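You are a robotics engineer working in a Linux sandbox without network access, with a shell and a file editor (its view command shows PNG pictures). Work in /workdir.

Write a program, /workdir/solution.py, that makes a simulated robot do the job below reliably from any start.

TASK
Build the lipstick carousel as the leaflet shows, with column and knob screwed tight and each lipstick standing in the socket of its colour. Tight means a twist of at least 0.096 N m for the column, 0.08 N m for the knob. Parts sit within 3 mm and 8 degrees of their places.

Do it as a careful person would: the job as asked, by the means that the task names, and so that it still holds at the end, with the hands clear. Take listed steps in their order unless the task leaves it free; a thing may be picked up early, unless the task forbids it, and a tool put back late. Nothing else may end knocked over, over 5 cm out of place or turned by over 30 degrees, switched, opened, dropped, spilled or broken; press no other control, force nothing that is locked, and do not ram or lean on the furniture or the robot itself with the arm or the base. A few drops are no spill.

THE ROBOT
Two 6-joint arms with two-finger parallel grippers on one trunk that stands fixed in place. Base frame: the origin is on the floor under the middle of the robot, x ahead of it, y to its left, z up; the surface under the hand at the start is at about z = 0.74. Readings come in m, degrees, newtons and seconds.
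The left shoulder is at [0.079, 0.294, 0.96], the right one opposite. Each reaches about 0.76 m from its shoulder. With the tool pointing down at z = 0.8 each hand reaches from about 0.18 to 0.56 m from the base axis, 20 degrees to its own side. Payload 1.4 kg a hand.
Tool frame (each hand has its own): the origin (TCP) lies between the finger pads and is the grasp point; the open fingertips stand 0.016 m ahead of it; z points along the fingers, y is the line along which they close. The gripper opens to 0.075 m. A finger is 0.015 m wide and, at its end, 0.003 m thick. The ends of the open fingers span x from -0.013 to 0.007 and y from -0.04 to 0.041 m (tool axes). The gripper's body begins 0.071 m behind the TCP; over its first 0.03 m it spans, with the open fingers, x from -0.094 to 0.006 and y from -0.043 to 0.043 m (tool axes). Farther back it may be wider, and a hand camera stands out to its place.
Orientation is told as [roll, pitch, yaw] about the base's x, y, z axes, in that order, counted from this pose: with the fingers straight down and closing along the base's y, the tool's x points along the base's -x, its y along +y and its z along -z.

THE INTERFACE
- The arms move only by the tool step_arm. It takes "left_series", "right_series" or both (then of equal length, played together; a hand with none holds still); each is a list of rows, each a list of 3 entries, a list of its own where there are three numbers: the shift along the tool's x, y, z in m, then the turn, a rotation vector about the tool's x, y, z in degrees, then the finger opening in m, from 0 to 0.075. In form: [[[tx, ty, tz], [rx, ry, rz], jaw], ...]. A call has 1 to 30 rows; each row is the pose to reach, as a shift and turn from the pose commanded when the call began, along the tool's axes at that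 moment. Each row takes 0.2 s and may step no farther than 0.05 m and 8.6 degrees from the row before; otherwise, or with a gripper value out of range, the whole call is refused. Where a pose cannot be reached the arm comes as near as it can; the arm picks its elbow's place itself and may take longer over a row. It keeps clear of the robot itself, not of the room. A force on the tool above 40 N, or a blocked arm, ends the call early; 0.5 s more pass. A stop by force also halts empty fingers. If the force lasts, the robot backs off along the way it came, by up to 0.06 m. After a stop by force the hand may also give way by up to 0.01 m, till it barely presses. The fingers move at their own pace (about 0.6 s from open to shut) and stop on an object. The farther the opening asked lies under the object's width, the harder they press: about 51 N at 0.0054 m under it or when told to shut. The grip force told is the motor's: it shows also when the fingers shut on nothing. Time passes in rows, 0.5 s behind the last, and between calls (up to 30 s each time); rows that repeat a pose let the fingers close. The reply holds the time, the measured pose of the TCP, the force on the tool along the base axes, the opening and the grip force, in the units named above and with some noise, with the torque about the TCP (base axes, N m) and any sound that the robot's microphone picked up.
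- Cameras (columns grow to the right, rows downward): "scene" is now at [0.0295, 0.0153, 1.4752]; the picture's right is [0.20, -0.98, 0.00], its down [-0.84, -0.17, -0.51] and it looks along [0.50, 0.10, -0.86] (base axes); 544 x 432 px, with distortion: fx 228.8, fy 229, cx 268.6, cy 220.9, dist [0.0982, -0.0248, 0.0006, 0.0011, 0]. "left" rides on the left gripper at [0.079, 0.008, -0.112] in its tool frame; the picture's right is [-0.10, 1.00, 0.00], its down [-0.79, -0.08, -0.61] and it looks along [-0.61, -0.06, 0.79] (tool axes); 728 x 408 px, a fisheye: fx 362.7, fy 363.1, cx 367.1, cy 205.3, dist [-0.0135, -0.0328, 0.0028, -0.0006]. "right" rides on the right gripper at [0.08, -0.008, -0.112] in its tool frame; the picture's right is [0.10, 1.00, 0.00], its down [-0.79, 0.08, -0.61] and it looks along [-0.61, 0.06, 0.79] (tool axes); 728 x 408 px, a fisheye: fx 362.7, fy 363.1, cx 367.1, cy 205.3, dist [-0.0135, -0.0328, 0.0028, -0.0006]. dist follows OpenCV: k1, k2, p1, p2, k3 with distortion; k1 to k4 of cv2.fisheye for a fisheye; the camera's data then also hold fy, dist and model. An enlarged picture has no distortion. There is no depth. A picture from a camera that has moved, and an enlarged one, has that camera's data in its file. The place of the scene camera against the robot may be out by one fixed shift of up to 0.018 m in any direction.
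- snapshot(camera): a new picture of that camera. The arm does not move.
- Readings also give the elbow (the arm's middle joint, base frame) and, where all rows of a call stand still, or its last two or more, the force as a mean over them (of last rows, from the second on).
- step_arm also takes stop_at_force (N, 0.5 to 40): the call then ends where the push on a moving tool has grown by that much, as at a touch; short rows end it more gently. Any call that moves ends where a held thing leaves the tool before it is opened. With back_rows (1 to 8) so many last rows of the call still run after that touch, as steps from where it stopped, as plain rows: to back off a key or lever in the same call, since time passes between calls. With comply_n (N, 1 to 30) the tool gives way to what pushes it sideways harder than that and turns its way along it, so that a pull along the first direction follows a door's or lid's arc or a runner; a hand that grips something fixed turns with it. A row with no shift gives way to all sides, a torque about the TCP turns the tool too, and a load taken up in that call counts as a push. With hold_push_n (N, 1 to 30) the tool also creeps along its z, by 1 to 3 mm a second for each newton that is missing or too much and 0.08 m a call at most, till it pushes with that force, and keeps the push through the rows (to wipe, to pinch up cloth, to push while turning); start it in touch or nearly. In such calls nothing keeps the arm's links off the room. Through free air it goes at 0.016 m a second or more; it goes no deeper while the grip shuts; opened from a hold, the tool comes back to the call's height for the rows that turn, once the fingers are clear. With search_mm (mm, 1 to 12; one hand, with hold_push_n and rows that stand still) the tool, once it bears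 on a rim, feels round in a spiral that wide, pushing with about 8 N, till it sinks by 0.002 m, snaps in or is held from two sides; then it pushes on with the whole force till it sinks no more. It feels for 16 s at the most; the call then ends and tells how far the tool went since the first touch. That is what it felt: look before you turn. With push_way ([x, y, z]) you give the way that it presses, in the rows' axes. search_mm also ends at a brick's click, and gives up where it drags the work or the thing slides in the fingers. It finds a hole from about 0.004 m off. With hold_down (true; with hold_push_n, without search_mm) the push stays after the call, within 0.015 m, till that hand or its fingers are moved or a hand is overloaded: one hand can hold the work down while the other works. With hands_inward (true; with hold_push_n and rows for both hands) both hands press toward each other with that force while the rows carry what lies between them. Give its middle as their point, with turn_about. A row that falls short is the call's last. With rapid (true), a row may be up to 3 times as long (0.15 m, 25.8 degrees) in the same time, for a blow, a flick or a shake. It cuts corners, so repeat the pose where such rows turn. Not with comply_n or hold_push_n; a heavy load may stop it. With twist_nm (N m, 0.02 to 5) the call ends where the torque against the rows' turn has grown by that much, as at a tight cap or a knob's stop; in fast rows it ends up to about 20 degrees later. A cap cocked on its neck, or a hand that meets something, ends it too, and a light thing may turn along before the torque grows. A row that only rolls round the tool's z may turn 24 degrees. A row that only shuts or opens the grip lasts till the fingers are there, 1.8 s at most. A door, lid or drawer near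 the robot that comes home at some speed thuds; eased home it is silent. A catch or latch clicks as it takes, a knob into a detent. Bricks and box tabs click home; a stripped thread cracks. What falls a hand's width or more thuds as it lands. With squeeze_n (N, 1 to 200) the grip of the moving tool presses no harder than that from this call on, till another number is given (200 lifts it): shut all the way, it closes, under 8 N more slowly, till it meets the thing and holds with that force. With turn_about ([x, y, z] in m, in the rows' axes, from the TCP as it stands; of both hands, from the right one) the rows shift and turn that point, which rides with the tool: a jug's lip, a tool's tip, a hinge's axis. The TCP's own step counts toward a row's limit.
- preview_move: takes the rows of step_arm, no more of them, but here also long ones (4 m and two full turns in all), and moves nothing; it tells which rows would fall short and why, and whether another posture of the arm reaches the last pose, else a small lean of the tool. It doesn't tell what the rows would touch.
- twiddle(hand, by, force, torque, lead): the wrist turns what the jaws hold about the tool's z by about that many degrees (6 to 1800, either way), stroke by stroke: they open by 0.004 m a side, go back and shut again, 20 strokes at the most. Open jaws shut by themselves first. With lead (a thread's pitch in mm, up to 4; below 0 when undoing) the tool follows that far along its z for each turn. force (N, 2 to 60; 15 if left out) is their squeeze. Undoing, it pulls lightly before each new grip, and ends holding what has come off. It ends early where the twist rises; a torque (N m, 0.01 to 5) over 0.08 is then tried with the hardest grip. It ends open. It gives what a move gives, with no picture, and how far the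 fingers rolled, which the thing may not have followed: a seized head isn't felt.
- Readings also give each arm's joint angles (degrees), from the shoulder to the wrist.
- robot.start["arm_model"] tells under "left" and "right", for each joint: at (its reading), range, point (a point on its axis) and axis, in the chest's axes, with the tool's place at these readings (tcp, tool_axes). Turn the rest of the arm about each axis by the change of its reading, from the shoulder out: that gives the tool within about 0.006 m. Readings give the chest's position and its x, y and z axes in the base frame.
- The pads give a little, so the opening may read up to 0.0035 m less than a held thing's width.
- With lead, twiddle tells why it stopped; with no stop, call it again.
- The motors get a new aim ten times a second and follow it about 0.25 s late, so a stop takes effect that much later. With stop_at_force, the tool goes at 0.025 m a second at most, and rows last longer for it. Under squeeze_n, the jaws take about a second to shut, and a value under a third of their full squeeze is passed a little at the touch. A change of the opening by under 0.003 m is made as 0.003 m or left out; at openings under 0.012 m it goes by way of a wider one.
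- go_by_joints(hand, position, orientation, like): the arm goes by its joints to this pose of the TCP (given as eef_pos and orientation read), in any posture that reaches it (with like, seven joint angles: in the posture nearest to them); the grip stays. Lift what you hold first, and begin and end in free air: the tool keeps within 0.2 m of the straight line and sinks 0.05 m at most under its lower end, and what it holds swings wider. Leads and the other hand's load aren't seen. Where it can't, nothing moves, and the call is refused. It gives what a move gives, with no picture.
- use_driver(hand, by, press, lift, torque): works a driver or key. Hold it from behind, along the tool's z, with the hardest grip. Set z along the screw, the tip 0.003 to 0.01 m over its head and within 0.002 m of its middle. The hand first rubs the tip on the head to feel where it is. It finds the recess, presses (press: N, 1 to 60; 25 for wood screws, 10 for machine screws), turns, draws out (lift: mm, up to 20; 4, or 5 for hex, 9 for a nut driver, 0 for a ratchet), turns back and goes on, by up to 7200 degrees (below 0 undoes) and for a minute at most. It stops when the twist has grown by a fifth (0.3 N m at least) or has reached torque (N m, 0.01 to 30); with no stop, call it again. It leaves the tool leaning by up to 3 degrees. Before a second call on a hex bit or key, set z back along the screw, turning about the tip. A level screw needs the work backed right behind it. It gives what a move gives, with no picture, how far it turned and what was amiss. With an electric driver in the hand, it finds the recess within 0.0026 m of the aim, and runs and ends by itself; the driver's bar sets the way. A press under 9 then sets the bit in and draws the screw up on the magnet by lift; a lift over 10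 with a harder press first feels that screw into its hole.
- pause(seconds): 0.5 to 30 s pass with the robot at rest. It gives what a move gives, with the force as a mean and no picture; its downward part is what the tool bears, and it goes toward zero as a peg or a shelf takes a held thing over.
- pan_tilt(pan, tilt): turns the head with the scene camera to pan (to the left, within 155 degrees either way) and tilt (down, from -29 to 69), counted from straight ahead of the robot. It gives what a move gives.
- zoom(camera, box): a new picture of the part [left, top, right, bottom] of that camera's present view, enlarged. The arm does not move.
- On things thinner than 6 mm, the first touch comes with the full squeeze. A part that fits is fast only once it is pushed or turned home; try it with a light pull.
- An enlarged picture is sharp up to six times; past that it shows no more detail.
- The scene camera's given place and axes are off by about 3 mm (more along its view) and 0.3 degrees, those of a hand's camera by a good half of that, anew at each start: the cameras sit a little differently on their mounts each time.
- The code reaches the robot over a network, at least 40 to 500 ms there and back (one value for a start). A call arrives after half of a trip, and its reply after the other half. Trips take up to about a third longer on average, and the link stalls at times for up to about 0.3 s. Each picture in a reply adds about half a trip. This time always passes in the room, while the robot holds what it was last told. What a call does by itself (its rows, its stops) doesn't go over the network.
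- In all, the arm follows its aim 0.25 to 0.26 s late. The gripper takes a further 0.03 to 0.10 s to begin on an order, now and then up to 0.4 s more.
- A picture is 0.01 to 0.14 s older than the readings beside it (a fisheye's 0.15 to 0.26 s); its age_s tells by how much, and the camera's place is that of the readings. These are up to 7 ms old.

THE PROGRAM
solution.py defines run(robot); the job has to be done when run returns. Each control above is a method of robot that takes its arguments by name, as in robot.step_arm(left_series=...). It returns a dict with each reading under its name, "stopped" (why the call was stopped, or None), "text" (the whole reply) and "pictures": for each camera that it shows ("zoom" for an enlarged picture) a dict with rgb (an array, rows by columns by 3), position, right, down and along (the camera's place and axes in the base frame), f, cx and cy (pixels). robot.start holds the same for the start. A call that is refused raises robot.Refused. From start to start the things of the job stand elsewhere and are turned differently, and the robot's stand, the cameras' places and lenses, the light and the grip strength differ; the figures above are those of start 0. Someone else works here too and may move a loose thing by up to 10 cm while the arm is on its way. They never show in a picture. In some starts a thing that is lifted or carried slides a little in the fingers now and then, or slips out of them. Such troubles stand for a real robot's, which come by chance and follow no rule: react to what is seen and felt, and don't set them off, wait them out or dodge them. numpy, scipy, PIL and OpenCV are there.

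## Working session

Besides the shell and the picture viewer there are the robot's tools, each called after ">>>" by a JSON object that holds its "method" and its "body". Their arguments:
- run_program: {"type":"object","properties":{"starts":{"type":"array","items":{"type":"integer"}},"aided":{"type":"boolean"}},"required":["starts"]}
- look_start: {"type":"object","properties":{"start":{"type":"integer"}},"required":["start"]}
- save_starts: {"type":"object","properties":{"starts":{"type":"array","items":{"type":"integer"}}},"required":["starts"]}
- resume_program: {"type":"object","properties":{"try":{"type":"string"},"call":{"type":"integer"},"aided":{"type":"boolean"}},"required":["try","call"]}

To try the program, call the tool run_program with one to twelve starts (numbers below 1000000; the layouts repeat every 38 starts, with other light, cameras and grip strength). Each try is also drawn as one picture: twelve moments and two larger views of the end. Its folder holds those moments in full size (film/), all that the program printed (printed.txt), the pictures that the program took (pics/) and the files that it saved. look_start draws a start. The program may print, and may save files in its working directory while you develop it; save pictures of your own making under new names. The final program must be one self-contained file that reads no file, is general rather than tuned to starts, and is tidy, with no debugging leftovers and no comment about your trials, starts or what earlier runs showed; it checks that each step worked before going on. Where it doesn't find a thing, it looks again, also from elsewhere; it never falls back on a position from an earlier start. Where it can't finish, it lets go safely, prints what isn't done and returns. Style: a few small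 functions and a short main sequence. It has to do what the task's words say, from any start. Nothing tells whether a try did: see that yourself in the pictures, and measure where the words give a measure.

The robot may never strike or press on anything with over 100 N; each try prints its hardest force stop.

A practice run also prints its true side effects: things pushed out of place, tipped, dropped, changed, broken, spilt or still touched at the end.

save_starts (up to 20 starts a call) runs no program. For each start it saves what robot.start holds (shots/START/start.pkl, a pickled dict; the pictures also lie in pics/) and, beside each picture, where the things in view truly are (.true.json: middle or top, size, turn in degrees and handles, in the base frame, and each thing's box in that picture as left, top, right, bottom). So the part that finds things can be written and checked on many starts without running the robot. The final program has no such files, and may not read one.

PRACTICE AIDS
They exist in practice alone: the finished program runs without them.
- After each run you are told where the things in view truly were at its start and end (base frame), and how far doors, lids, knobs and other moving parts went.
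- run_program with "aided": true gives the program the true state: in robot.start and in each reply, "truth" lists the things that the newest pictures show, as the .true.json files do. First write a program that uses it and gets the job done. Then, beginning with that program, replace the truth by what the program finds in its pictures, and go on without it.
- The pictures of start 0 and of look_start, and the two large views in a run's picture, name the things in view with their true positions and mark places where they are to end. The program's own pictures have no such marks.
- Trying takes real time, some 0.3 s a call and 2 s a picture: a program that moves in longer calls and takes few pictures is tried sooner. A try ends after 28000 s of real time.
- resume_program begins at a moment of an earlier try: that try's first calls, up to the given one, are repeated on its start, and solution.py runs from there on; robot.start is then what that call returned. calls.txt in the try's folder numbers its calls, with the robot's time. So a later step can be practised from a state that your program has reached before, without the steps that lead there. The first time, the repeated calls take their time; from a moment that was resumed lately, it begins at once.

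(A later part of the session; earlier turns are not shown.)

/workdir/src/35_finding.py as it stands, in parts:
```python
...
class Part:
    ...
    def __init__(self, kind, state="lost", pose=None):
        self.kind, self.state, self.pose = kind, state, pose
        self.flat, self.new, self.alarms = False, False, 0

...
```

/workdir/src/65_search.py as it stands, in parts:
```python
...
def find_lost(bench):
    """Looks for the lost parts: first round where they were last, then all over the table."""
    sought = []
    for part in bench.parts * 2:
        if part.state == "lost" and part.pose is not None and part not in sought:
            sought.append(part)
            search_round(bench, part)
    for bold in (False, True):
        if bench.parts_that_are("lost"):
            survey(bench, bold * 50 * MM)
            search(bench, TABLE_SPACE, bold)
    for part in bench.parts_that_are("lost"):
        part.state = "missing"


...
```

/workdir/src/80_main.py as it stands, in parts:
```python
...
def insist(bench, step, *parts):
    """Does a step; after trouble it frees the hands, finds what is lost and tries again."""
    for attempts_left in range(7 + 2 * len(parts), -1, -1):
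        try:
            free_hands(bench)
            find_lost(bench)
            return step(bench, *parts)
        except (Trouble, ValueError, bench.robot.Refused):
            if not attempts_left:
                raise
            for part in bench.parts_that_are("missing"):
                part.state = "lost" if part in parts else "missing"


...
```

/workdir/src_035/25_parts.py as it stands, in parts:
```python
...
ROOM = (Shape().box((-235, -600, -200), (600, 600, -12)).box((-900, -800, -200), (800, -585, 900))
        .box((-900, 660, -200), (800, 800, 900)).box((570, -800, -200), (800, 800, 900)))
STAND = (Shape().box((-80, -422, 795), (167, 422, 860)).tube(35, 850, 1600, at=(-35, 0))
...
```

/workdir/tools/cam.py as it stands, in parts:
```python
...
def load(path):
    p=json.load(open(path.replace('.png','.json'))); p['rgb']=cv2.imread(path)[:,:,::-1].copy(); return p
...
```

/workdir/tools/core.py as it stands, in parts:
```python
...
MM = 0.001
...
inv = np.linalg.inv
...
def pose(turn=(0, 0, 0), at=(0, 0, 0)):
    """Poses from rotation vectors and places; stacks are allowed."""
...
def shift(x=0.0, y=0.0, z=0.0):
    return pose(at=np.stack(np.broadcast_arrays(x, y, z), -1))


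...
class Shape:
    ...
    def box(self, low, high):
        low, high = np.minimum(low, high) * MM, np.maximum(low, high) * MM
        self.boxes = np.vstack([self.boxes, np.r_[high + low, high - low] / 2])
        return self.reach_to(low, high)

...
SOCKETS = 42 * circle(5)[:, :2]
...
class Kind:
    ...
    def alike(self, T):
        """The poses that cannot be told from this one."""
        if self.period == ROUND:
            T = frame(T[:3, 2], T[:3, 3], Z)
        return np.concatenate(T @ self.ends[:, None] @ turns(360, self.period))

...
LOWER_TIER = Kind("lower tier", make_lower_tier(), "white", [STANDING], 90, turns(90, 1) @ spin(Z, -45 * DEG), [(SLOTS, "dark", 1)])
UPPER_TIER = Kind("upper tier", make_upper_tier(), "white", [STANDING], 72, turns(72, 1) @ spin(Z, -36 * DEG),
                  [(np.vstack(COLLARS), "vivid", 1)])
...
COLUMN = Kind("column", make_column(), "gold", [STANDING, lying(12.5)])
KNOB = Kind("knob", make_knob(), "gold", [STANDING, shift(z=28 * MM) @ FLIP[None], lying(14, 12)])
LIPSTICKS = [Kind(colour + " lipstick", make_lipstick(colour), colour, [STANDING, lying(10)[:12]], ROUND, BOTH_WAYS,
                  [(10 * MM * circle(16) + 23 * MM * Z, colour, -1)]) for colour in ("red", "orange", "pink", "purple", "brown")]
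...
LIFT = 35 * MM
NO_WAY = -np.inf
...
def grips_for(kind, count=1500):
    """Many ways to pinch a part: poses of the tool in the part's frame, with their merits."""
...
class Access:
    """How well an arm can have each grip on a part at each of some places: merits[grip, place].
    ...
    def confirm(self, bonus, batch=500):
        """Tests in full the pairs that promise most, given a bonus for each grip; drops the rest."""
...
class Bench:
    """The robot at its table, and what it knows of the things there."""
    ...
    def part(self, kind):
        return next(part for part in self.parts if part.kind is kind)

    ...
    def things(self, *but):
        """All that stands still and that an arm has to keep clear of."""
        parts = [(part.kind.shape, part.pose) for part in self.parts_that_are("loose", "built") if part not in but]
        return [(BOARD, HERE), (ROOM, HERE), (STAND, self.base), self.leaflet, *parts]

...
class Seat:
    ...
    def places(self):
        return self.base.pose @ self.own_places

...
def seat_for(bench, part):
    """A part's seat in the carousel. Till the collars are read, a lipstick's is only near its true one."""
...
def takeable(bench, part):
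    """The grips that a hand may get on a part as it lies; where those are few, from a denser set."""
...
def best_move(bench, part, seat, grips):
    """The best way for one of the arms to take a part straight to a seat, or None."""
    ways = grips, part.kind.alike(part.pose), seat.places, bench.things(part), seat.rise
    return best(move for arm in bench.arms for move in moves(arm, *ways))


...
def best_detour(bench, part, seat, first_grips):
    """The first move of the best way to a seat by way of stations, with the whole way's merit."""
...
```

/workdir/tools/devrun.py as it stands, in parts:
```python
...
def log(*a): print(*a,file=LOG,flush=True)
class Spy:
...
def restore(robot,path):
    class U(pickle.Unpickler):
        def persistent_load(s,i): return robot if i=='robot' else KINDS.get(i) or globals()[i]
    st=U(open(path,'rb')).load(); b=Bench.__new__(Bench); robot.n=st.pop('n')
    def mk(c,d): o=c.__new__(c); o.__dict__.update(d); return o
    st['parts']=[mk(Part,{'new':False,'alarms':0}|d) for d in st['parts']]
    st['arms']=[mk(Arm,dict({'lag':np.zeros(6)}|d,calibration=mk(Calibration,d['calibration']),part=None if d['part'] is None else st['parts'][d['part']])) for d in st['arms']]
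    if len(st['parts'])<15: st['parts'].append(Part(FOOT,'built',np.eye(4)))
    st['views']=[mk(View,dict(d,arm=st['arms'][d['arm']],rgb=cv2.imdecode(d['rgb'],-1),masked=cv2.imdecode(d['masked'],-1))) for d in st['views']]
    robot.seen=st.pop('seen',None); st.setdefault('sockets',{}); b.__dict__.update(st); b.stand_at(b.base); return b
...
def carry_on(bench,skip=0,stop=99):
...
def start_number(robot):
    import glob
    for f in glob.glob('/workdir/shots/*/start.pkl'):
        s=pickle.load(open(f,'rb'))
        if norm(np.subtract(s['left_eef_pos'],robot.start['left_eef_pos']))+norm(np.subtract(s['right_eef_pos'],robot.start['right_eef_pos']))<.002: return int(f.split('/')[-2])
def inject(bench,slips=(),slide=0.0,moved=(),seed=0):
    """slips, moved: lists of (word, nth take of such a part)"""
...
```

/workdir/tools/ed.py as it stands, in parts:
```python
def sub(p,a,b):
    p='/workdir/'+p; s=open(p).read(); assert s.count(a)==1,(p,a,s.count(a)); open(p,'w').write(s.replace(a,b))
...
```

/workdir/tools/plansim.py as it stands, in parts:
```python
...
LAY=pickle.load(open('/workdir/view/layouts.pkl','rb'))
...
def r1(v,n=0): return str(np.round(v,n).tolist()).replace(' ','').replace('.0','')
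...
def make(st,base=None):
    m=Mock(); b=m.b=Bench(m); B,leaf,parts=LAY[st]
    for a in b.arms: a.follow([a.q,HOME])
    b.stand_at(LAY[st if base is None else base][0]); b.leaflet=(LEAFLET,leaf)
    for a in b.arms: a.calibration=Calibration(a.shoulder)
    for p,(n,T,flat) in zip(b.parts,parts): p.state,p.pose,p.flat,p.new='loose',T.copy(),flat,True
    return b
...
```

```bash
cd /workdir; cat src/30_vision.py; cat tools/build.py
```

```text
# ---------------------------------------------------------------- pictures

WOOD = np.array([0.22, 0.40])
# Each colour is a patch in the plane of log(red / green) and log(green / blue): the two ends
# of its middle line and its half width.
COLOURS = {
    "wood": ((0.21, 0.38), (0.28, 0.50), 0.06),
    "board": ((-0.08, 0.06), (-0.04, 0.12), 0.05),
    "white": ((0.04, 0.07), (0.10, 0.19), 0.05),
    "gold": ((0.12, 0.40), (0.42, 1.05), 0.065),
    "rose": ((0.26, 0.04), (0.53, 0.07), 0.07),
    "red": ((0.95, 0.03), (1.60, 0.03), 0.2),
    "orange": ((0.62, 0.70), (0.74, 1.10), 0.16),
    "brown": ((0.40, 0.30), (0.56, 0.52), 0.08),
    "pink": ((0.38, -0.07), (0.62, -0.03), 0.10),
    "purple": ((0.55, -0.32), (0.82, -0.68), 0.14),
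}


class View:
    """A picture with its lens and its place. The robot's own parts are masked out."""

    def __init__(self, picture, place, cast=(0, 0)):
        self.lens = {key: value for key, value in picture.items() if key != "rgb"}
        self.rgb, self.place, self.cast = picture["rgb"], place, np.asarray(cast, np.float32)
        self.masked = np.zeros(self.rgb.shape[:2], np.uint8)
        self.fence = None
        self.maps = {}
        if picture.get("model") == "fisheye":
            cv2.circle(self.masked, (int(picture["cx"]), int(picture["cy"])), int(picture["f"] * 1.48),
                       2, int(picture["f"]))

    def project(self, points):
        x, y, z = np.moveaxis((points - self.place[:3, 3]) @ self.place[:3, :3], -1, 0)
        lens, k = self.lens, self.lens.get("dist")
        if lens.get("model") == "fisheye":
            r = np.hypot(x, y) + 1e-9
            t = np.minimum(np.arctan2(r, z), 1.3)
            scale = t * np.polyval([*k[::-1], 1], t * t) / r
            a, b = x * scale, y * scale
        else:
            a, b = x / np.maximum(z, 1e-3), y / np.maximum(z, 1e-3)
            if k is not None:
                r2 = np.minimum(a * a + b * b, 3.5)
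                scale = np.polyval([k[4], k[1], k[0], 1], r2)
                a, b = (a * scale + 2 * k[2] * a * b + k[3] * (r2 + 2 * a * a),
                        b * scale + 2 * k[3] * a * b + k[2] * (r2 + 2 * b * b))
        return np.stack([lens["f"] * a + lens["cx"], lens.get("fy", lens["f"]) * b + lens["cy"]], -1)

    def pick(self, image, pixels, outside=0, how=cv2.INTER_LINEAR):
        """The values of an image of this view's size at any array of pixel places."""
        flat = np.clip(pixels.reshape(-1, 2), -9, 9999).astype(np.float32)
        rows = np.pad(flat, ((0, 512 - len(flat) % 512), (0, 0))).reshape(-1, 512, 2)
        values = cv2.remap(image, rows, None, how, borderValue=outside)
        return values.reshape(-1, *image.shape[2:])[:len(flat)].reshape(pixels.shape[:-1] + image.shape[2:])

    def mask(self, outlines, margin, state=2):
        """Masks the convex hull of each set of points, widened by margin pixels.

        Where the state is only 1, what lies before the view's fence still shows.
        """
        covered = np.zeros_like(self.masked)
        for points in outlines:
            if ((points - self.place[:3, 3]) @ self.place[:3, 2]).max() > 0:
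                hull = cv2.convexHull(np.clip(self.project(points), -9999, 9999).round().astype(np.int32))
                cv2.fillConvexPoly(covered, hull, state)
                cv2.polylines(covered, [hull], True, state, 2 * margin + 1)
        self.masked = np.maximum(self.masked, covered)

    def shows(self, points, pixels=None):
        """Which points are in the picture and not behind the robot."""
        pixels = self.project(points) if pixels is None else pixels
        state = self.pick(self.masked, pixels, 2, cv2.INTER_NEAREST)
        if self.fence is None:
            return state == 0
        return state <= (points @ self.fence[:3] > self.fence[3])

    def pixel_size(self, point):
        return norm(point - self.place[:3, 3]) / self.lens["f"]

    def tint(self, rgb):
        log = np.log(np.maximum(rgb, 0) + 4, dtype=np.float32)
        return log[..., :2] - log[..., 1:] - self.cast

    def likeness(self, colour):
        """For each pixel, how well it has this colour, from 0 to 1."""
        if "tint" not in self.maps:
            self.maps["tint"] = self.tint(cv2.GaussianBlur(self.rgb.astype(np.float32), (0, 0), 1.0))
        if colour not in self.maps:
            if colour == "dark":
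                grey = self.rgb.mean(2, dtype=np.float32)
                self.maps[colour] = 1 - grey / (cv2.GaussianBlur(grey, (0, 0), self.lens["f"] / 45) + 1)
            elif colour == "vivid":
                self.maps[colour] = np.clip(2.5 * self.maps["tint"][..., 0] - 0.3, 0, 1)
            else:
                self.maps[colour] = likeness(self.maps["tint"], colour)
        return self.maps[colour]


def likeness(tint, colour):
    start, end, width = (np.array(value, np.float32) for value in COLOURS[colour])
    share = np.clip((tint - start) @ (end - start) / ((end - start) ** 2).sum(), 0, 1)
    off = ((tint - start - share[..., None] * (end - start)) ** 2).sum(-1) / width ** 2
    return 1 / (1 + off ** 2)


def colour_cast(picture):
    """How far a camera's colours are off, judged by the wooden table."""
    tint = View(picture, None).tint(cv2.blur(picture["rgb"], (5, 5)).astype(np.float32))
    tint = tint[picture["rgb"].mean(2) > 60] - WOOD
    cast = np.zeros(2)
    for reach in (0.14, 0.08, 0.05):
        near = norm(tint - cast, axis=1) < reach
        cast = np.median(tint[near], 0) if near.sum() > 500 else cast
    return cast


def find_edges(view, points, along, out, colours, reach):
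    """Seeks each edge across its line, within reach pixels.

    Returns the unit normals, the pixels found and which of them are plain enough to use.
    """
    pixels = view.project(points)
    tangent = unit(view.project(points + along * 1e-4) - pixels)
    normal = tangent[:, ::-1] * [1, -1]
    normal *= np.sign(((view.project(points + out * 1e-4) - pixels) * normal).sum(1))[:, None]
    stride = max(0.5, reach / 10)
    steps = np.arange(-reach - 5 * stride, reach + 5.01 * stride, stride)
    places = pixels[:, None] + steps[:, None] * normal[:, None]
    places = places + np.multiply.outer([-1, 0, 1], tangent)[:, :, None]
    rgb = view.pick(view.rgb, places, how=cv2.INTER_CUBIC).mean(0, dtype=np.float32)
    rgb = ndimage.gaussian_filter1d(rgb, 1.0, axis=1)
    level = rgb.mean((1, 2))[:, None, None] + 15
    fall = (rgb[:, 3:-5] - rgb[:, 5:-3]) / level
    tint = view.tint(rgb)
    strength, trust = norm(fall, axis=2) / 1.7, np.ones(fall.shape[:2])
    for colour in set(colours):
        rows = colours == colour
        if colour in ("bright", "dark"):
            strength[rows] = fall[rows].mean(2) * (1 if colour == "bright" else -1)
        elif colour == "vivid":
            strength[rows] = (np.ptp(rgb[rows, 3:-5], axis=2) - np.ptp(rgb[rows, 5:-3], axis=2)) / level[rows, 0]
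        elif colour == "board":
            strength[rows] = fall[rows] @ [-2.5, 1.5, 1.0]
        elif colour != "any":
            match = likeness(tint[rows], colour)
            trust[rows] = 0.1 + 0.9 * match[:, :-8] * (1 - 0.7 * match[:, 8:])
    steps, rows = steps[4:-4], np.arange(len(points))
    peak = (strength[:, 1:-1] >= strength[:, :-2]) & (strength[:, 1:-1] >= strength[:, 2:])
    score = (np.sqrt(np.maximum(strength, 0)) * trust * np.exp(-0.5 * (steps / reach) ** 2))[:, 1:-1] * peak
    best = score.argmax(1) + 1
    before, top, after = (strength[rows, best + k] for k in (-1, 0, 1))
    offset = steps[best] + stride * np.clip((before - after) / np.minimum(2 * (before + after - 2 * top), -1e-9), -1, 1)
    found = pixels + offset[:, None] * normal
    plain = (score.max(1) > 0.04) & (top > 0.025) & view.shows(points, found)
    return normal, found, plain


class Fit:
    """The pose that lays a shape's edges on those in the views, near a guess with a covariance.

    share is the part of the edges in sight that the pictures bear out, count their number, and
    info what they tell about a twist of the pose.
    """

    def __init__(self, shape, guess, doubt, views, hiders=(), reach=6 * MM, start=None, slop=0.12 * MM):
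        self.shape, self.pose, self.slop, sighted = shape, guess if start is None else start, slop, None
        for step in (1, 0.6, 0.35, 0.2, 0.1, 0):
            if sighted is None or norm(gap(sighted, self.pose) * np.repeat([0.04, 1], 3)) > 2 * MM:
                sighted = self.pose
                edges = [self.edges_in(view, hiders) for view in views]
            matches = [self.match(view, *edge, reach * step) for view, edge in zip(views, edges)]
            for _ in range(3):
                self.info, pull, self.count = map(sum, zip(*(self.weigh(*match) for match in matches)))
                self.doubt = inv(self.info + inv(doubt))
                self.pose = nudge(self.pose, self.doubt @ (pull - np.linalg.solve(doubt, gap(guess, self.pose))))
        self.total = sum(len(edge[0]) for edge in edges)
        self.share, self.merit = self.count / max(self.total, 15 + 6 * len(views)), self.count - 0.35 * self.total

    def edges_in(self, view, hiders):
        T, eye = self.pose, view.place[:3, 3]
        size = norm(T[:3, 3] - eye) / view.lens["f"]
        points, along, out, colours = self.shape.edges(carry(inv(T), eye), np.clip(5 * size, 1.2 * MM, 4 * MM))
        keep = view.shows(carry(T, points))
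        keep[keep] = in_sight(eye, carry(T, (points + 0.5 * MM * out)[keep]), [(self.shape, T), *hiders])
        return points[keep], along[keep], out[keep], colours[keep]

    def match(self, view, points, along, out, colours, reach):
        if not len(points):
            return view, points, np.zeros((0, 2)), np.zeros((0, 2)), 1.0, 1.0
        there, turn = carry(self.pose, points), self.pose[:3, :3].T
        size = np.median(norm(there - view.place[:3, 3], axis=1)) / view.lens["f"]
        noise = np.hypot(0.3, self.slop / size)
        reach = np.clip(reach / size, 5 * noise, 40)
        normal, found, plain = find_edges(view, there, along @ turn, out @ turn, colours, reach)
        return view, points[plain], normal[plain], found[plain], noise, max(1.3 * noise, reach / 5)

    def weigh(self, view, points, normal, found, noise, slack):
        there = carry(self.pose, points)
        pixels = view.project(there)
        miss = ((found - pixels) * normal).sum(1)
        slope = np.stack([((view.project(there + 1e-5 * e) - pixels) * normal).sum(1) / 1e-5 for e in (X, Y, Z)], 1)
        jacobian = np.hstack([np.cross(there - self.pose[:3, 3], slope), slope])
        weight = 1 / (1 + (miss / slack) ** 2) / slack ** 2 / (2 + len(points) / 60)
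        return (jacobian.T * weight) @ jacobian, (jacobian.T * weight) @ miss, (np.abs(miss) < 2.2 * noise).sum()


def climb(score, guess, doubt, rounds=8, count=300):
    """The pose near a guess that scores best, by drawing from a narrowing cloud of poses."""
    middle, cloud = np.zeros(6), doubt
    for _ in range(rounds):
        twists = RANDOM.multivariate_normal(middle, cloud, count, method="cholesky")
        far = (twists @ inv(doubt) * twists).sum(1)
        best = twists[np.argsort(0.002 * far - score(nudge(guess, twists)))[:count // 10]]
        cloud = 0.3 * cloud + 0.7 * (best - middle).T @ (best - middle) / len(best)
        middle = best.mean(0)
    return nudge(guess, middle)


def peaks(places, scores, count, apart):
    """The indices of the best scores whose places lie apart."""
    scores, found = scores.astype(float), []
    while len(found) < count and np.isfinite(scores).any():
        found.append(scores.argmax())
        scores[norm(places - places[found[-1]], axis=1) < apart] = -np.inf
    return found


def agreement(view, patches, poses):
    """How well, at each pose, the view has the colour of each patch (points, colour, weight)."""
    total = 0
    for points, colour, weight in patches:
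        there = carry(poses, points)
        pixels = view.project(there)
        match = view.pick(view.likeness(colour), pixels)
        total = total + weight * ((match - 0.4) * view.shows(there, pixels)).sum(-1)
    return total


def contrast(view, points, out, poses):
    """How much, at each pose, the view changes across a shape's edges."""
    if not len(points):
        return np.zeros(len(poses))
    some, image = RANDOM.permutation(len(points))[:90], np.log(cv2.blur(view.rgb, (3, 3)) + np.float32(8))
    inner, outer = (view.project(carry(poses, (points + side * out)[some]).astype(np.float32)) for side in (-1.3 * MM, 1.3 * MM))
    change = np.abs(view.pick(image, inner) - view.pick(image, outer)).max(-1)
    return (np.minimum(change, 0.2) * view.shows(carry(poses, points[some]), outer)).mean(-1)


def board_patches():
    """Points on and round the board with the colours that they should have."""
    flat = np.vstack([grid([-135, -112, -104, -96, -88, -65, 0, 65, 88, 96, 104, 112, 135], range(-375, 376, 25), [0]),
                      grid(range(-90, 91, 20), [-425, -402, -394, -386, -378, 378, 386, 394, 402, 425], [0])]) * MM
    on = beyond_board(*flat.T[:2]) < 0
    top = np.vstack([flat[on], 68 * MM * circle(30), 76 * MM * circle(30)])
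    top = top[BOARD.distance(top + 6 * MM * Z) > 5 * MM]
    foot = np.vstack([radius * MM * circle(30) for radius in (30, 46, 55)]) + 14 * MM * Z
    holders = np.vstack([13 * MM * circle(10) + np.r_[at, 8] * MM for at in HOLDERS])
    return [(top, "board", 1 / 300), (flat[~on] + TABLE * Z / 2, "wood", 1 / 300),
            (foot, "white", 1 / 150), (holders, "white", 1 / 200)]


BOARD_PATCHES = board_patches()


def locate_camera(view, doubt, hiders=()):
    """Corrects a view's place by the board that it shows. doubt is about the camera's own place.

    Returns what the picture told about that place, or None if it did not show the board well.
    """
    to_board = repivot(-view.place[:3, 3])
    doubt = to_board @ doubt @ to_board.T
    looseness = np.sqrt(np.trace(doubt[3:, 3:]))
    starts, least = [HERE], 30
    if looseness > 6 * MM:
        starts += [climb(lambda poses: agreement(view, BOARD_PATCHES, poses), HERE, doubt, 10) for _ in range(3)]
        least = 120
    fits = [Fit(BOARD, HERE, doubt, [view], hiders, np.clip(2 * looseness, 3 * MM, 6 * MM), start) for start in starts]
    best = max(fits, key=lambda fit: fit.count)
    if best.share < 0.45 or best.count < least:
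        return None
    view.place = inv(best.pose) @ view.place
    return to_board.T @ best.info @ to_board


def find_board(view):
    """The board's pose in the robot's frame from a view of the scene camera, or None."""
    def score(poses):
        return agreement(view, BOARD_PATCHES, poses)

    x, y, yaw = grid(np.arange(0.28, 0.7, 0.025), np.arange(-0.35, 0.36, 0.035), np.arange(-70, 71, 7) * DEG).T
    guesses = shift(x, y, 0.752) @ spin(Z, yaw)
    scores, fits = np.concatenate([score(some) for some in np.array_split(guesses, 20)]), []
    for guess in guesses[peaks(guesses[:, :3, 3], scores, 4, 0.06)]:
        guess = climb(score, guess, spread([0.3 * DEG, 0.3 * DEG, 4 * DEG], [20 * MM, 25 * MM, 10 * MM]))
        fits.append(Fit(BOARD, guess, spread([0.3 * DEG, 0.3 * DEG, 1 * DEG], 10 * MM), [view], reach=10 * MM))
    best = max(fits, key=lambda fit: fit.count * fit.share)
    foot_seen = view.shows(carry(best.pose, 60 * MM * circle(20))).mean() > 0.5
    return best.pose if best.share > 0.4 and best.count > 100 and foot_seen else None
import glob,sys,os
os.chdir('/workdir')
parts=[open(f).read().strip('\n') for f in sorted(glob.glob('src/[0-9]*.py'))]
code='\n\n\n'.join(parts)+'\n'
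open('tools/core.py','w').write(code)
compile(code,'core.py','exec')
if len(sys.argv)>1:
    if sys.argv[1]=='final': open('solution.py','w').write(code)
    else: open('solution.py','w').write(code+'\n\n'+open('tools/devrun.py').read()+'\n'+open(sys.argv[1]).read())
print(len(code.splitlines()),'lines')
```

```bash
cd /workdir; export PYTHONPATH=$PYTHONPATH:/workdir/tools OMP_NUM_THREADS=1; cat > /tmp/e.py <<'E'
from ed import *
sub('src/25_parts.py','.box((-900, 660, -200), (800, 800, 900))','.box((-900, 565, -200), (800, 800, 900))')
sub('src/35_finding.py','self.flat, self.new, self.alarms = False, False, 0','self.flat, self.new, self.alarms, self.misses = False, False, 0, 0')
sub('src/65_search.py','''        part.state = "missing"
''','''        part.state, part.misses = "missing", part.misses + 1
''')
sub('src/80_main.py','''                part.state = "lost" if part in parts else "missing"''','''                part.state = "lost" if part in parts and part.misses < 4 else "missing"''')
sub('tools/devrun.py',"{'new':False,'alarms':0}","{'new':False,'alarms':0,'misses':0}")
E
cat tools/ed.py; python /tmp/e.py; python tools/build.py; python tools/layouts.py | head -3; (python tools/plansim.py 0 1 2 3 4 5 6 7 > /tmp/p1.txt &  python tools/plansim.py 8 9 10 11 12 13 14 15 16 > /tmp/p2.txt; wait); cut -c1-250 /tmp/p1.txt /tmp/p2.txt
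```

```text
def sub(p,a,b):
    p='/workdir/'+p; s=open(p).read(); assert s.count(a)==1,(p,a,s.count(a)); open(p,'w').write(s.replace(a,b))
def span(p,a,b,new):
    p='/workdir/'+p; s=open(p).read(); i=s.index(a); j=s.index(b,i) if b else len(s); open(p,'w').write(s[:i]+new+s[j:])
2333 lines
[0, 1, 2, 3, 4, 5, 6, 7, 8, 9, 10, 11, 12, 13, 14, 15, 16]
0 [0.43,0.09] leaf [220.0,-20.0] -6
1 [0.48,0.04] leaf [212.0,-98.0] 12
Still running in the background as job /tmp/bash_jobs.1000/7a6e51673365 (pid 9953).
```

```bash
cd /workdir; cut -c1-250 /tmp/p1.txt /tmp/p2.txt; cat > tools/xinj.py <<'E'
PLAN={16:dict(slide=0.3),17:dict(slips=[('divider',2)]),18:dict(slips=[('upper',1)]),19:dict(slips=[('column',1)])}
def run(robot):
    n=start_number(robot); b=Bench(Spy(robot)); log('start',n,PLAN.get(n)); inject(b,seed=n or 0,**PLAN.get(n,{})); carry_on(b)
E
python tools/build.py tools/xinj.py
```

```text
0 OK cpu 47 colL-2.9 <aside oraL-3.3 broR-3.6 | takes 17
1 OK cpu 64 purL-4.1 <aside <aside colR-2.6 <aside redL-2.9 oraL-3.5 | takes 19
2 OK cpu 39 redL-2.7 <aside purR-3.2 | takes 16
3 OK cpu 38 colL-3.8 | takes 15
4 OK cpu 67 colR-2.7 oraL-2.8 purL-3.1 broR-3.2 broL-2.9 | takes 19
5 OK cpu 58 colR-2.8 pinR-3.2 purL-2.8 | takes 17
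6 OK cpu 27  | takes 14
7 OK cpu 38 broR-2.9 | takes 15
8 OK cpu 32 purR-3.2 | takes 15
9 OK cpu 44 purL-5.7 <aside knoR-4.0 broR-2.7 | takes 17
10 OK cpu 51 colL-2.9 knoR-4.3 pinR-2.8 pinR-2.8 | takes 17
11 FAIL the column is out of reach cpu 46 NOASIDE(column [112,73,1]) <aside NOWAY(column [112,73,1]) !!build_in:the column is out of reach NOWAY(column [112,73,1]) !!build_in:the column is out of reach NOWAY(column [112,73,1]) !!build_in:the column i
12 OK cpu 291 broL-3.2 <aside colL-2.8 oraR-3.6 pinR-2.7 pinR-2.8 pinR-2.8 pinR-2.8 pinR-2.8 pinR-2.8 pinR-2.8 pinR-2.8 pinR-2.8 pinR-2.8 pinR-2.8 pinR-2.8 pinR-2.8 pinR-2.8 pinR-2.8 pinR-2.8 pinR-2.8 pinR-2.8 pinR-2.8 pinR-2.8 pinR-2.8 pinR-2.8 pinR
13 OK cpu 97 redL-2.8 <aside broL-3.2 <aside colL-2.8 colL-2.7 knoR-4.1 redL-2.8 redR-2.7 pinR-3.3 broL-2.8 | takes 23
14 OK cpu 38 pinR-3.4 purR-3.4 | takes 16
15 OK cpu 20  | takes 14
16 OK cpu 40 <aside knoL-4.0 | takes 16
2333 lines
```

```bash
cd /workdir; export PYTHONPATH=$PYTHONPATH:/workdir/tools OMP_NUM_THREADS=1; grep "^12 " /tmp/p2.txt | cut -c200-900; grep -n "column\|aside" runs/036_start11/log.txt | head -12 | cut -c1-200; cat > /tmp/a.py <<'E'
from plansim import *
for st in (11,12):
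    B,leaf,parts=LAY[st]
    print(st,'base',r1(inv(B)[:2,3],2),'leaf',r1(leaf[:3,3]/MM),round(np.degrees(np.arctan2(-leaf[0,1],leaf[1,1]))))
    b=make(st)
    for p in b.parts[4:-1]: print('  ',p.kind.name,r1(p.middle/MM),r1(p.pose[:3,2],2))
b=make(11); p=b.part(COLUMN)
for dense in (1500,9000):
  g=grips_for(COLUMN,dense)
  for a in b.arms:
    A=Access(a,g,COLUMN.alike(p.pose),b.things(p),LIFT); n=(A.merits>NO_WAY).sum(); A.confirm(g['merit'],4000); m=A.merits+g['merit'][:,None]
    print(dense,a.side,len(g),n,(m>NO_WAY).sum(),m.max())
E
python /tmp/a.py
```

```text
8 pinR-2.8 pinR-2.8 pinR-2.8 pinR-2.8 pinR-2.8 pinR-2.8 pinR-2.8 pinR-2.8 pinR-2.8 pinR-2.8 pinR-2.8 pinR-2.8 pinR-2.8 pinR-2.8 pinR-2.8 !!build_in:the pink lipstick is out of reach pinR-2.8 | takes 50
3: found call 87 [('divide', 'l', '[48.0,88.0,30.0]', 0, 1), ('divide', 'l', '[48.0,118.0,30.0]', 0, 1), ('divide', 'l', '[48.0,148.0,30.0]', 0, 1), ('divide', 'l', '[48.0,178.0,30.0]', 0, 1), ('red l
4:   aside knob
89:## 4 build_in column call 424 t 876
90: !! build_in call 424: the column is not to be found
91: found call 456 [('column', 'l', '[96.0,80.0,13.0]', 90, 1)]
92: take column left call 456 merit -3.5 w 25 at [13.0,0.0,36.0] tilts 26 17 from [94.0,123.0,13.0] to [-143.0,202.0,0.0] 90
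97: take column left call 473 merit -0.7 w 25 at [-11.0,0.0,40.0] tilts 29 61 from [-144.0,203.0,0.0] to [-0.0,2.0,60.0] 0
98: !! call 477 gone: column ([-3.2, 57.5, 0.5], 90.0, 90)
99:   TRUTH call 477 column at [-162.0,108.0,0.0] t90 off 58
100: !! see_part call 477: the column is not where it should be
101: found call 489 [('column', 'l', '[-162.0,108.0,1.0]', 90, 1)]
102: take column left call 489 merit -1.2 w 25 at [7.0,0.0,47.0] tilts 30 60 from [-119.0,106.0,1.0] to [-0.0,2.0,60.0] 0
11 base [0.53,09] leaf [167,16,-6] -4
   red lipstick [-153,-197,-2] [-1,0,-0]
   orange lipstick [-32,-192,37] [-0,0,1]
   pink lipstick [-143,-266,-2] [-1,-01,-0]
   purple lipstick [-42,-130,36] [0,-0,1]
   brown lipstick [45,-188,37] [-0,0,1]
   lower tier [-21,332,15] [-0,0,1]
   upper tier [44,-347,12] [-0,0,1]
   column [112,73,1] [02,-1,-0]
   knob [99,-3,14] [-0,0,1]
   bearing ring [-62,118,4] [0,-0,1]
12 base [0.43,09] leaf [182,-127,-6] 12
   red lipstick [112,-92,25] [-0,0,1]
   orange lipstick [145,-156,-2] [1,-05,0]
   pink lipstick [-142,-206,-2] [-1,08,-0]
   purple lipstick [-93,-111,37] [0,-0,1]
   brown lipstick [136,-30,8] [0.93,-0.18,0.33]
   lower tier [-11,315,15] [0,0,1]
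   upper tier [-77,-321,12] [-0,-0,1]
   column [166,152,1] [-07,-1,-0]
   knob [-44,-121,14] [0,0,1]
   bearing ring [-35,114,4] [-0,-0,1]
1500 left 2424 110 0 -inf
1500 right 2424 0 0 -inf
9000 left 14497 578 0 -inf
9000 right 14497 0 0 -inf
```

```bash
cd /workdir; export PYTHONPATH=$PYTHONPATH:/workdir/tools OMP_NUM_THREADS=1; python - <<'E'
import json,pickle
T=json.load(open('shots/11/pics/000_scene.true.json'))
for o in T: print({k:v for k,v in o.items() if k not in('box',)})
E
head -3 runs/036_start11/log.txt | cut -c1-900; grep -n "TRUTH" runs/036_start11/log.txt | head
```

```text
start 11 {'slips': [('lipstick', 6)]}
## 0 build_in bearing ring call 15 t 44
 found call 87 [('divide', 'l', '[48.0,88.0,30.0]', 0, 1), ('divide', 'l', '[48.0,118.0,30.0]', 0, 1), ('divide', 'l', '[48.0,148.0,30.0]', 0, 1), ('divide', 'l', '[48.0,178.0,30.0]', 0, 1), ('red li', 'l', '[-153.0,-197.0,-2.0]', 90, 1), ('orange', 'l', '[-32.0,-192.0,37.0]', 0, 1), ('pink l', 'l', '[-143.0,-266.0,-2.0]', 90, 1), ('purple', 'l', '[-42.0,-130.0,36.0]', 0, 1), ('brown ', 'l', '[45.0,-188.0,37.0]', 0, 1), ('lower ', 'l', '[-21.0,333.0,15.0]', 0, 1), ('upper ', 'l', '[44.0,-347.0,12.0]', 0, 1), ('column', 'm', False, False, 0), ('knob', 'l', '[99.0,-3.0,14.0]', 0, 1), ('bearin', 'l', '[-62.0,118.0,4.0]', 0, 1)]
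99:   TRUTH call 477 column at [-162.0,108.0,0.0] t90 off 58
104:   TRUTH call 500 column at [0.0,-3.0,136.0] t1 off 5
138:   TRUTH call 793 bearing ring at [3.0,6.0,20.0] t0 off 8
139:   TRUTH call 793 lower tier at [3.0,7.0,39.0] t0 off 8
140:   TRUTH call 793 divider at [-23.0,-31.0,59.0] t6 off 25
141:   TRUTH call 793 divider at [40.0,-19.0,59.0] t6 off 18
142:   TRUTH call 793 divider at [28.0,45.0,59.0] t6 off 28
143:   TRUTH call 793 divider at [-36.0,32.0,59.0] t6 off 33
144:   TRUTH call 793 upper tier at [3.0,7.0,118.0] t0 off 8
145:   TRUTH call 793 column at [3.0,7.0,99.0] t0 off 8Traceback (most recent call last):
  File "<stdin>", line 3, in <module>
AttributeError: 'str' object has no attribute 'items'
```

```bash
cd /workdir; export PYTHONPATH=$PYTHONPATH:/workdir/tools OMP_NUM_THREADS=1; python - <<'E'
import json,pickle
T=json.load(open('shots/11/pics/000_scene.true.json'))
print(T.keys())
for o in T['things']: print({k:v for k,v in o.items() if k not in('box',)})
E
sed -n 88,150p runs/036_start11/log.txt | cut -c1-200
```

```text
dict_keys(['time_s', 'things'])
{'name': 'bearing ring', 'centre': [0.468, 0.208, 0.756], 'size': [0.048, 0.048, 0.008], 'yaw': -90.0, 'tilt': 0, 'foot_top_z': [0.752, 0.76]}
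{'name': 'lower tier', 'centre': [0.509, 0.423, 0.767], 'size': [0.156, 0.156, 0.03], 'yaw': -37.0, 'tilt': 0, 'foot_top_z': [0.752, 0.782]}
{'name': 'divider', 'centre': [0.578, 0.268, 0.782], 'size': [0.05, 0.003, 0.06], 'yaw': 0.0, 'tilt': 0, 'foot_top_z': [0.752, 0.812]}
{'name': 'divider', 'centre': [0.578, 0.238, 0.782], 'size': [0.05, 0.003, 0.06], 'yaw': 0.0, 'tilt': 0, 'foot_top_z': [0.752, 0.812]}
{'name': 'divider', 'centre': [0.578, 0.208, 0.782], 'size': [0.05, 0.003, 0.06], 'yaw': 0.0, 'tilt': 0, 'foot_top_z': [0.752, 0.812]}
{'name': 'divider', 'centre': [0.578, 0.178, 0.782], 'size': [0.05, 0.003, 0.06], 'yaw': 0.0, 'tilt': 0, 'foot_top_z': [0.752, 0.812]}
{'name': 'upper tier', 'centre': [0.574, -0.257, 0.764], 'size': [0.116, 0.116, 0.024], 'yaw': 91.0, 'tilt': 0, 'foot_top_z': [0.752, 0.776]}
{'name': 'lipstick', 'centre': [0.377, -0.107, 0.75], 'size': [0.02, 0.02, 0.072], 'yaw': -90.0, 'tilt': 90, 'foot_top_z': [0.738, 0.762]}
{'name': 'lipstick', 'centre': [0.498, -0.102, 0.788], 'size': [0.02, 0.02, 0.072], 'yaw': -139.0, 'tilt': 0, 'foot_top_z': [0.752, 0.824]}
{'name': 'lipstick', 'centre': [0.388, -0.177, 0.75], 'size': [0.02, 0.02, 0.072], 'yaw': 90.0, 'tilt': 90, 'foot_top_z': [0.738, 0.762]}
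{'name': 'lipstick', 'centre': [0.488, -0.04, 0.788], 'size': [0.02, 0.02, 0.072], 'yaw': -126.0, 'tilt': 0, 'foot_top_z': [0.752, 0.824]}
{'name': 'lipstick', 'centre': [0.575, -0.098, 0.788], 'size': [0.02, 0.02, 0.072], 'yaw': 16.0, 'tilt': 0, 'foot_top_z': [0.752, 0.824]}
{'name': 'column', 'centre': [0.629, 0.17, 0.764], 'size': [0.025, 0.025, 0.086], 'yaw': -134.0, 'tilt': 90, 'foot_top_z': [0.752, 0.777]}
{'name': 'knob', 'centre': [0.629, 0.087, 0.766], 'size': [0.028, 0.028, 0.028], 'yaw': 27.0, 'tilt': 0, 'foot_top_z': [0.752, 0.78]}
{'name': 'bathroom door', 'centre': [0.05, 0.769, 0.999], 'handles': [[-0.222, 0.849, 0.978]], 'moves': 'turns', 'axis': [0.0, 0.0, -1.0], 'pivot': [0.442, 0.793, 1.0], 'now': 0.0, 'shut_open': [0.0, 100.0]}
{'name': 'carousel foot', 'centre': [0.53, 0.09, 0.785], 'size': [0.12, 0.12, 0.066], 'yaw': -90.0, 'tilt': 0, 'foot_top_z': [0.752, 0.818]}
   part 424 [-0.0,0.5,-0.2,0.1,-1.6,-0.0] 0.90 lll ([0.3, 0.3, -0.0], 0.5, 0)
## 4 build_in column call 424 t 876
 !! build_in call 424: the column is not to be found
 found call 456 [('column', 'l', '[96.0,80.0,13.0]', 90, 1)]
 take column left call 456 merit -3.5 w 25 at [13.0,0.0,36.0] tilts 26 17 from [94.0,123.0,13.0] to [-143.0,202.0,0.0] 90
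   part 459 [-0.0,-0.0,0.3,-0.2,1.0,0.0] 0.71 l ([0.2, 1.0, 1.0], 90.0, 90)
   grip 466 [0.2,-0.0,-0.1,-0.2,-0.2,-0.6] 0.72/50 l ([-0.4, 1.3, 2.2], 90.9, 91)
   let go [-0.1,0.2,0.0,-0.4,0.6,1.1] [-0.0,0.0,4.0]
   part 473 [-0.0,0.0,0.2,-0.4,0.6,-0.0] 0.72 l ([-0.2, 0.5, 0.5], 90.0, 90)
 take column left call 473 merit -0.7 w 25 at [-11.0,0.0,40.0] tilts 29 61 from [-144.0,203.0,0.0] to [-0.0,2.0,60.0] 0
 !! call 477 gone: column ([-3.2, 57.5, 0.5], 90.0, 90)
   TRUTH call 477 column at [-162.0,108.0,0.0] t90 off 58
 !! see_part call 477: the column is not where it should be
 found call 489 [('column', 'l', '[-162.0,108.0,1.0]', 90, 1)]
 take column left call 489 merit -1.2 w 25 at [7.0,0.0,47.0] tilts 30 60 from [-119.0,106.0,1.0] to [-0.0,2.0,60.0] 0
   part 492 [0.0,0.0,-0.0,1.3,-0.5,0.0] 0.84 l ([1.4, -0.4, 0.7], 90.1, 90)
   TRUTH call 500 column at [0.0,-3.0,136.0] t1 off 5
   grip 502 [-0.1,0.2,0.0,-0.1,-3.1,-0.5] 0.80/98 rl ([0.3, 0.5, -1.1], 0.6, 1)
   dabs [2.0,8.2] [-1.4,-0.4,2.0]
   let go [-0.5,0.3,0.3,0.2,-0.4,0.1] [-4.0,-1.0,1.0]
   part 519 [0.2,0.2,-0.0,0.9,-0.3,-1.2] 0.75 rl ([0.5, 0.3, -1.2], 0.3, 0)
## 5 screw column call 519 t 1088
   before column[0.0,0.0,103.0]y83t0
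 stroke left 135.0 deg at [-5.0,5.0,50.0] tilt 32
   twists [0.04, 0.02, 0.07, 0.06, 0.07, 0.04, 0.07, 0.02, 0.06, 0.09] squeeze 40
   twists [0.12, 0.14, 0.24] squeeze 40
   screwed r tier[0.0,0.0,39.0]y179t0 r tier[44.0,-347.0,12.0]y91t0 column[0.0,0.0,99.0]y83t0 knob[-167.0,-105.0,2.0]y-42t0 l foot[0.0,0.0,33.0]y-90t0
## 6 build_in upper tier call 598 t 1282
 take upper tier right call 598 merit -0.9 w 25 at [-3.0,-5.0,25.0] tilts 39 39 from [44.0,-347.0,0.0] to [-1.0,-0.0,106.0] 0
   part 603 [-0.0,0.0,-0.0,0.2,-0.4,-0.1] 0.66 r ([0.1, -0.2, -0.1], 0.1, 0)
   grip 614 [-0.2,0.0,-0.0,0.1,0.4,0.0] 0.63/503 lr ([-0.1, -0.3, -0.2], 0.6, 1)
   dabs [6.7] [-0.3,0.6,-0.0]
   let go [-0.2,-0.1,-0.2,0.1,-0.6,0.4] [1.0,1.0,0.0]
   part 628 [-0.2,-0.1,0.0,-0.1,-1.0,-0.8] 0.69 lr ([0.1, 0.9, -1.1], 0.3, 0)
## 7 build_in knob call 628 t 1343
 take knob left call 628 merit -0.1 w 27 at [-5.0,0.0,22.0] tilts 20 20 from [-166.0,-105.0,-12.0] to [0.0,1.0,140.0] 0
   part 632 [0.0,0.0,0.0,-0.1,-0.2,-0.0] 0.87 l ([0.8, -0.3, -0.5], 0.0, 0)
   creep call 641 2 [0.0,0.1,0.0,0.0,0.1,-0.8]
   grip 644 [0.1,0.0,-0.0,0.5,-0.2,-0.2] 0.85/79 rl ([-0.3, 0.1, 0.4], 1.0, 1)
   dabs [1.3,2.7] [1.1,-0.6,1.3]
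   let go [0.3,0.2,0.3,-0.2,-0.2,1.3] [2.0,0.0,3.0]
   part 660 [0.1,0.3,-0.0,0.0,-0.7,-0.1] 0.83 rl ([-0.1, 0.8, -0.6], 0.3, 0)
## 8 screw knob call 660 t 1402
   before knob[0.0,-1.0,154.0]y8t0
 stroke left 112.5 deg at [-1.0,-2.0,16.0] tilt 28
 !! screw call 661: there is no clear way for the left arm
   before knob[0.0,-1.0,154.0]y8t0
 stroke left 127.5 deg at [-1.0,-2.0,15.0] tilt 35
   twists [0.06, -0.03, 0.05, 0.06, 0.07, 0.06, 0.09, 0.0, 0.02, 0.05, 0.05, 0.09, 0.05, 0.04, 0.08, 0.07, 0.12, 0.05, 0.23, 0.12] squeeze 40
   twists [0.14, 0.14, 0.24] squeeze 40
   TRUTH call 793 bearing ring at [3.0,6.0,20.0] t0 off 8
   TRUTH call 793 lower tier at [3.0,7.0,39.0] t0 off 8
   TRUTH call 793 divider at [-23.0,-31.0,59.0] t6 off 25
   TRUTH call 793 divider at [40.0,-19.0,59.0] t6 off 18
   TRUTH call 793 divider at [28.0,45.0,59.0] t6 off 28
   TRUTH call 793 divider at [-36.0,32.0,59.0] t6 off 33
   TRUTH call 793 upper tier at [3.0,7.0,118.0] t0 off 8
   TRUTH call 793 column at [3.0,7.0,99.0] t0 off 8
   TRUTH call 793 knob at [3.0,7.0,145.0] t0 off 8
   carousel True [-28.8,2.7,6.1] 0.68/284 [1.5,5.9] l foot[3.0,7.0,33.0]y-119t0
   screwed r tier[3.0,7.0,39.0]y149t0 r tier[3.0,7.0,118.0]y41t0 column[3.0,7.0,99.0]y54t0 knob[3.0,7.0,145.0]y-21t0 l foot[3.0,7.0,33.0]y-119t0
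## 9 read_collars () call 793 t 1733
   carousel True [0.0,1.0,1.8] 0.72/233 [2.7,8.6] l foot[3.0,7.0,33.0]y-119t0
```

```bash
cd /workdir; export PYTHONPATH=$PYTHONPATH:/workdir/tools OMP_NUM_THREADS=1; cat > /tmp/a.py <<'E'
from plansim import *
import plansim
b=make(12); p=b.part(LIPSTICKS[2])
for q in b.parts[:-1]:
    if q is not p: q.state='missing'
for k,z in ((LOWER_TIER,24),(UPPER_TIER,106),(KNOB,131),(COLUMN,56)):
    q=b.part(k); q.state='built'; q.pose=shift(z=z*MM)
for s in range(5):
    b.sockets=dict(zip(LIPSTICKS,np.roll(SOCKETS,s,0)*MM))
    for k in LIPSTICKS:
        q=b.part(k)
        if q is not p: q.state='built'; q.pose=seat_for(b,q).places[0]
    p.pose=LAY[12][2][6][1].copy()
    for it in range(3):
        seat=seat_for(b,p); g=takeable(b,p); m=best_move(b,p,seat,g); t=time.time(); d=best_detour(b,p,seat,g)
        print(s,it,r1(p.middle/MM),r1(p.pose[:3,2],1),m and (m.arm.side,round(m.merit,1)),d and (d.arm.side,round(d.merit,1),r1(d.goal[:3,3]/MM),r1(d.goal[:3,2],1)),round(time.time()-t,1))
        if m and (m.merit>-2.5 or not d or m.merit>d.merit): break
        if not d: break
        p.pose=d.goal
E
python /tmp/a.py
```

```text
0 0 [-142,-206,-2] [-1,0.1,-0] None ('right', np.float64(-2.7), '[-27,-331,10]', '[-0.5,0.9,0]') 4.2
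0 1 [-45,-300,10] [-0.5,0.9,0] ('right', np.float64(-0.7)) ('right', np.float64(-2.7), '[-0,-309,10]', '[-0,-1,0]') 5.1
1 0 [-142,-206,-2] [-1,0.1,-0] None ('right', np.float64(-2.8), '[-129,-120,-2]', '[-1,0,0]') 5.2
1 1 [-165,-120,-2] [-1,0,0] None ('left', np.float64(-2.7), '[-27,284,10]', '[-0.5,0.9,0]') 5.2
1 2 [-45,315,10] [-0.5,0.9,0] ('left', np.float64(-0.7)) ('left', np.float64(-2.7), '[-27,284,10]', '[-0.5,0.9,0]') 4.8
2 0 [-142,-206,-2] [-1,0.1,-0] None ('right', np.float64(-2.7), '[-134,-138,-2]', '[-0.9,0.5,0]') 4.3
2 1 [-165,-120,-2] [-0.9,0.5,0] None ('right', np.float64(-2.8), '[-129,-120,-2]', '[-1,0,0]') 4.3
2 2 [-165,-120,-2] [-1,0,0] None ('right', np.float64(-2.8), '[-30,-294,10]', '[-0,-1,0]') 4.0
3 0 [-142,-206,-2] [-1,0.1,-0] None ('right', np.float64(-2.7), '[-134,-153,-2]', '[-0.9,0.5,0]') 4.5
3 1 [-165,-135,-2] [-0.9,0.5,0] ('right', np.float64(-2.6)) ('right', np.float64(-2.7), '[-12,-376,10]', '[-0.5,0.9,0]') 4.4
4 0 [-142,-206,-2] [-1,0.1,-0] None ('right', np.float64(-2.7), '[-134,-138,-2]', '[-0.9,0.5,0]') 4.4
4 1 [-165,-120,-2] [-0.9,0.5,0] ('right', np.float64(-2.7)) ('right', np.float64(-2.7), '[-0,-309,10]', '[-0,-1,0]') 5.6
```

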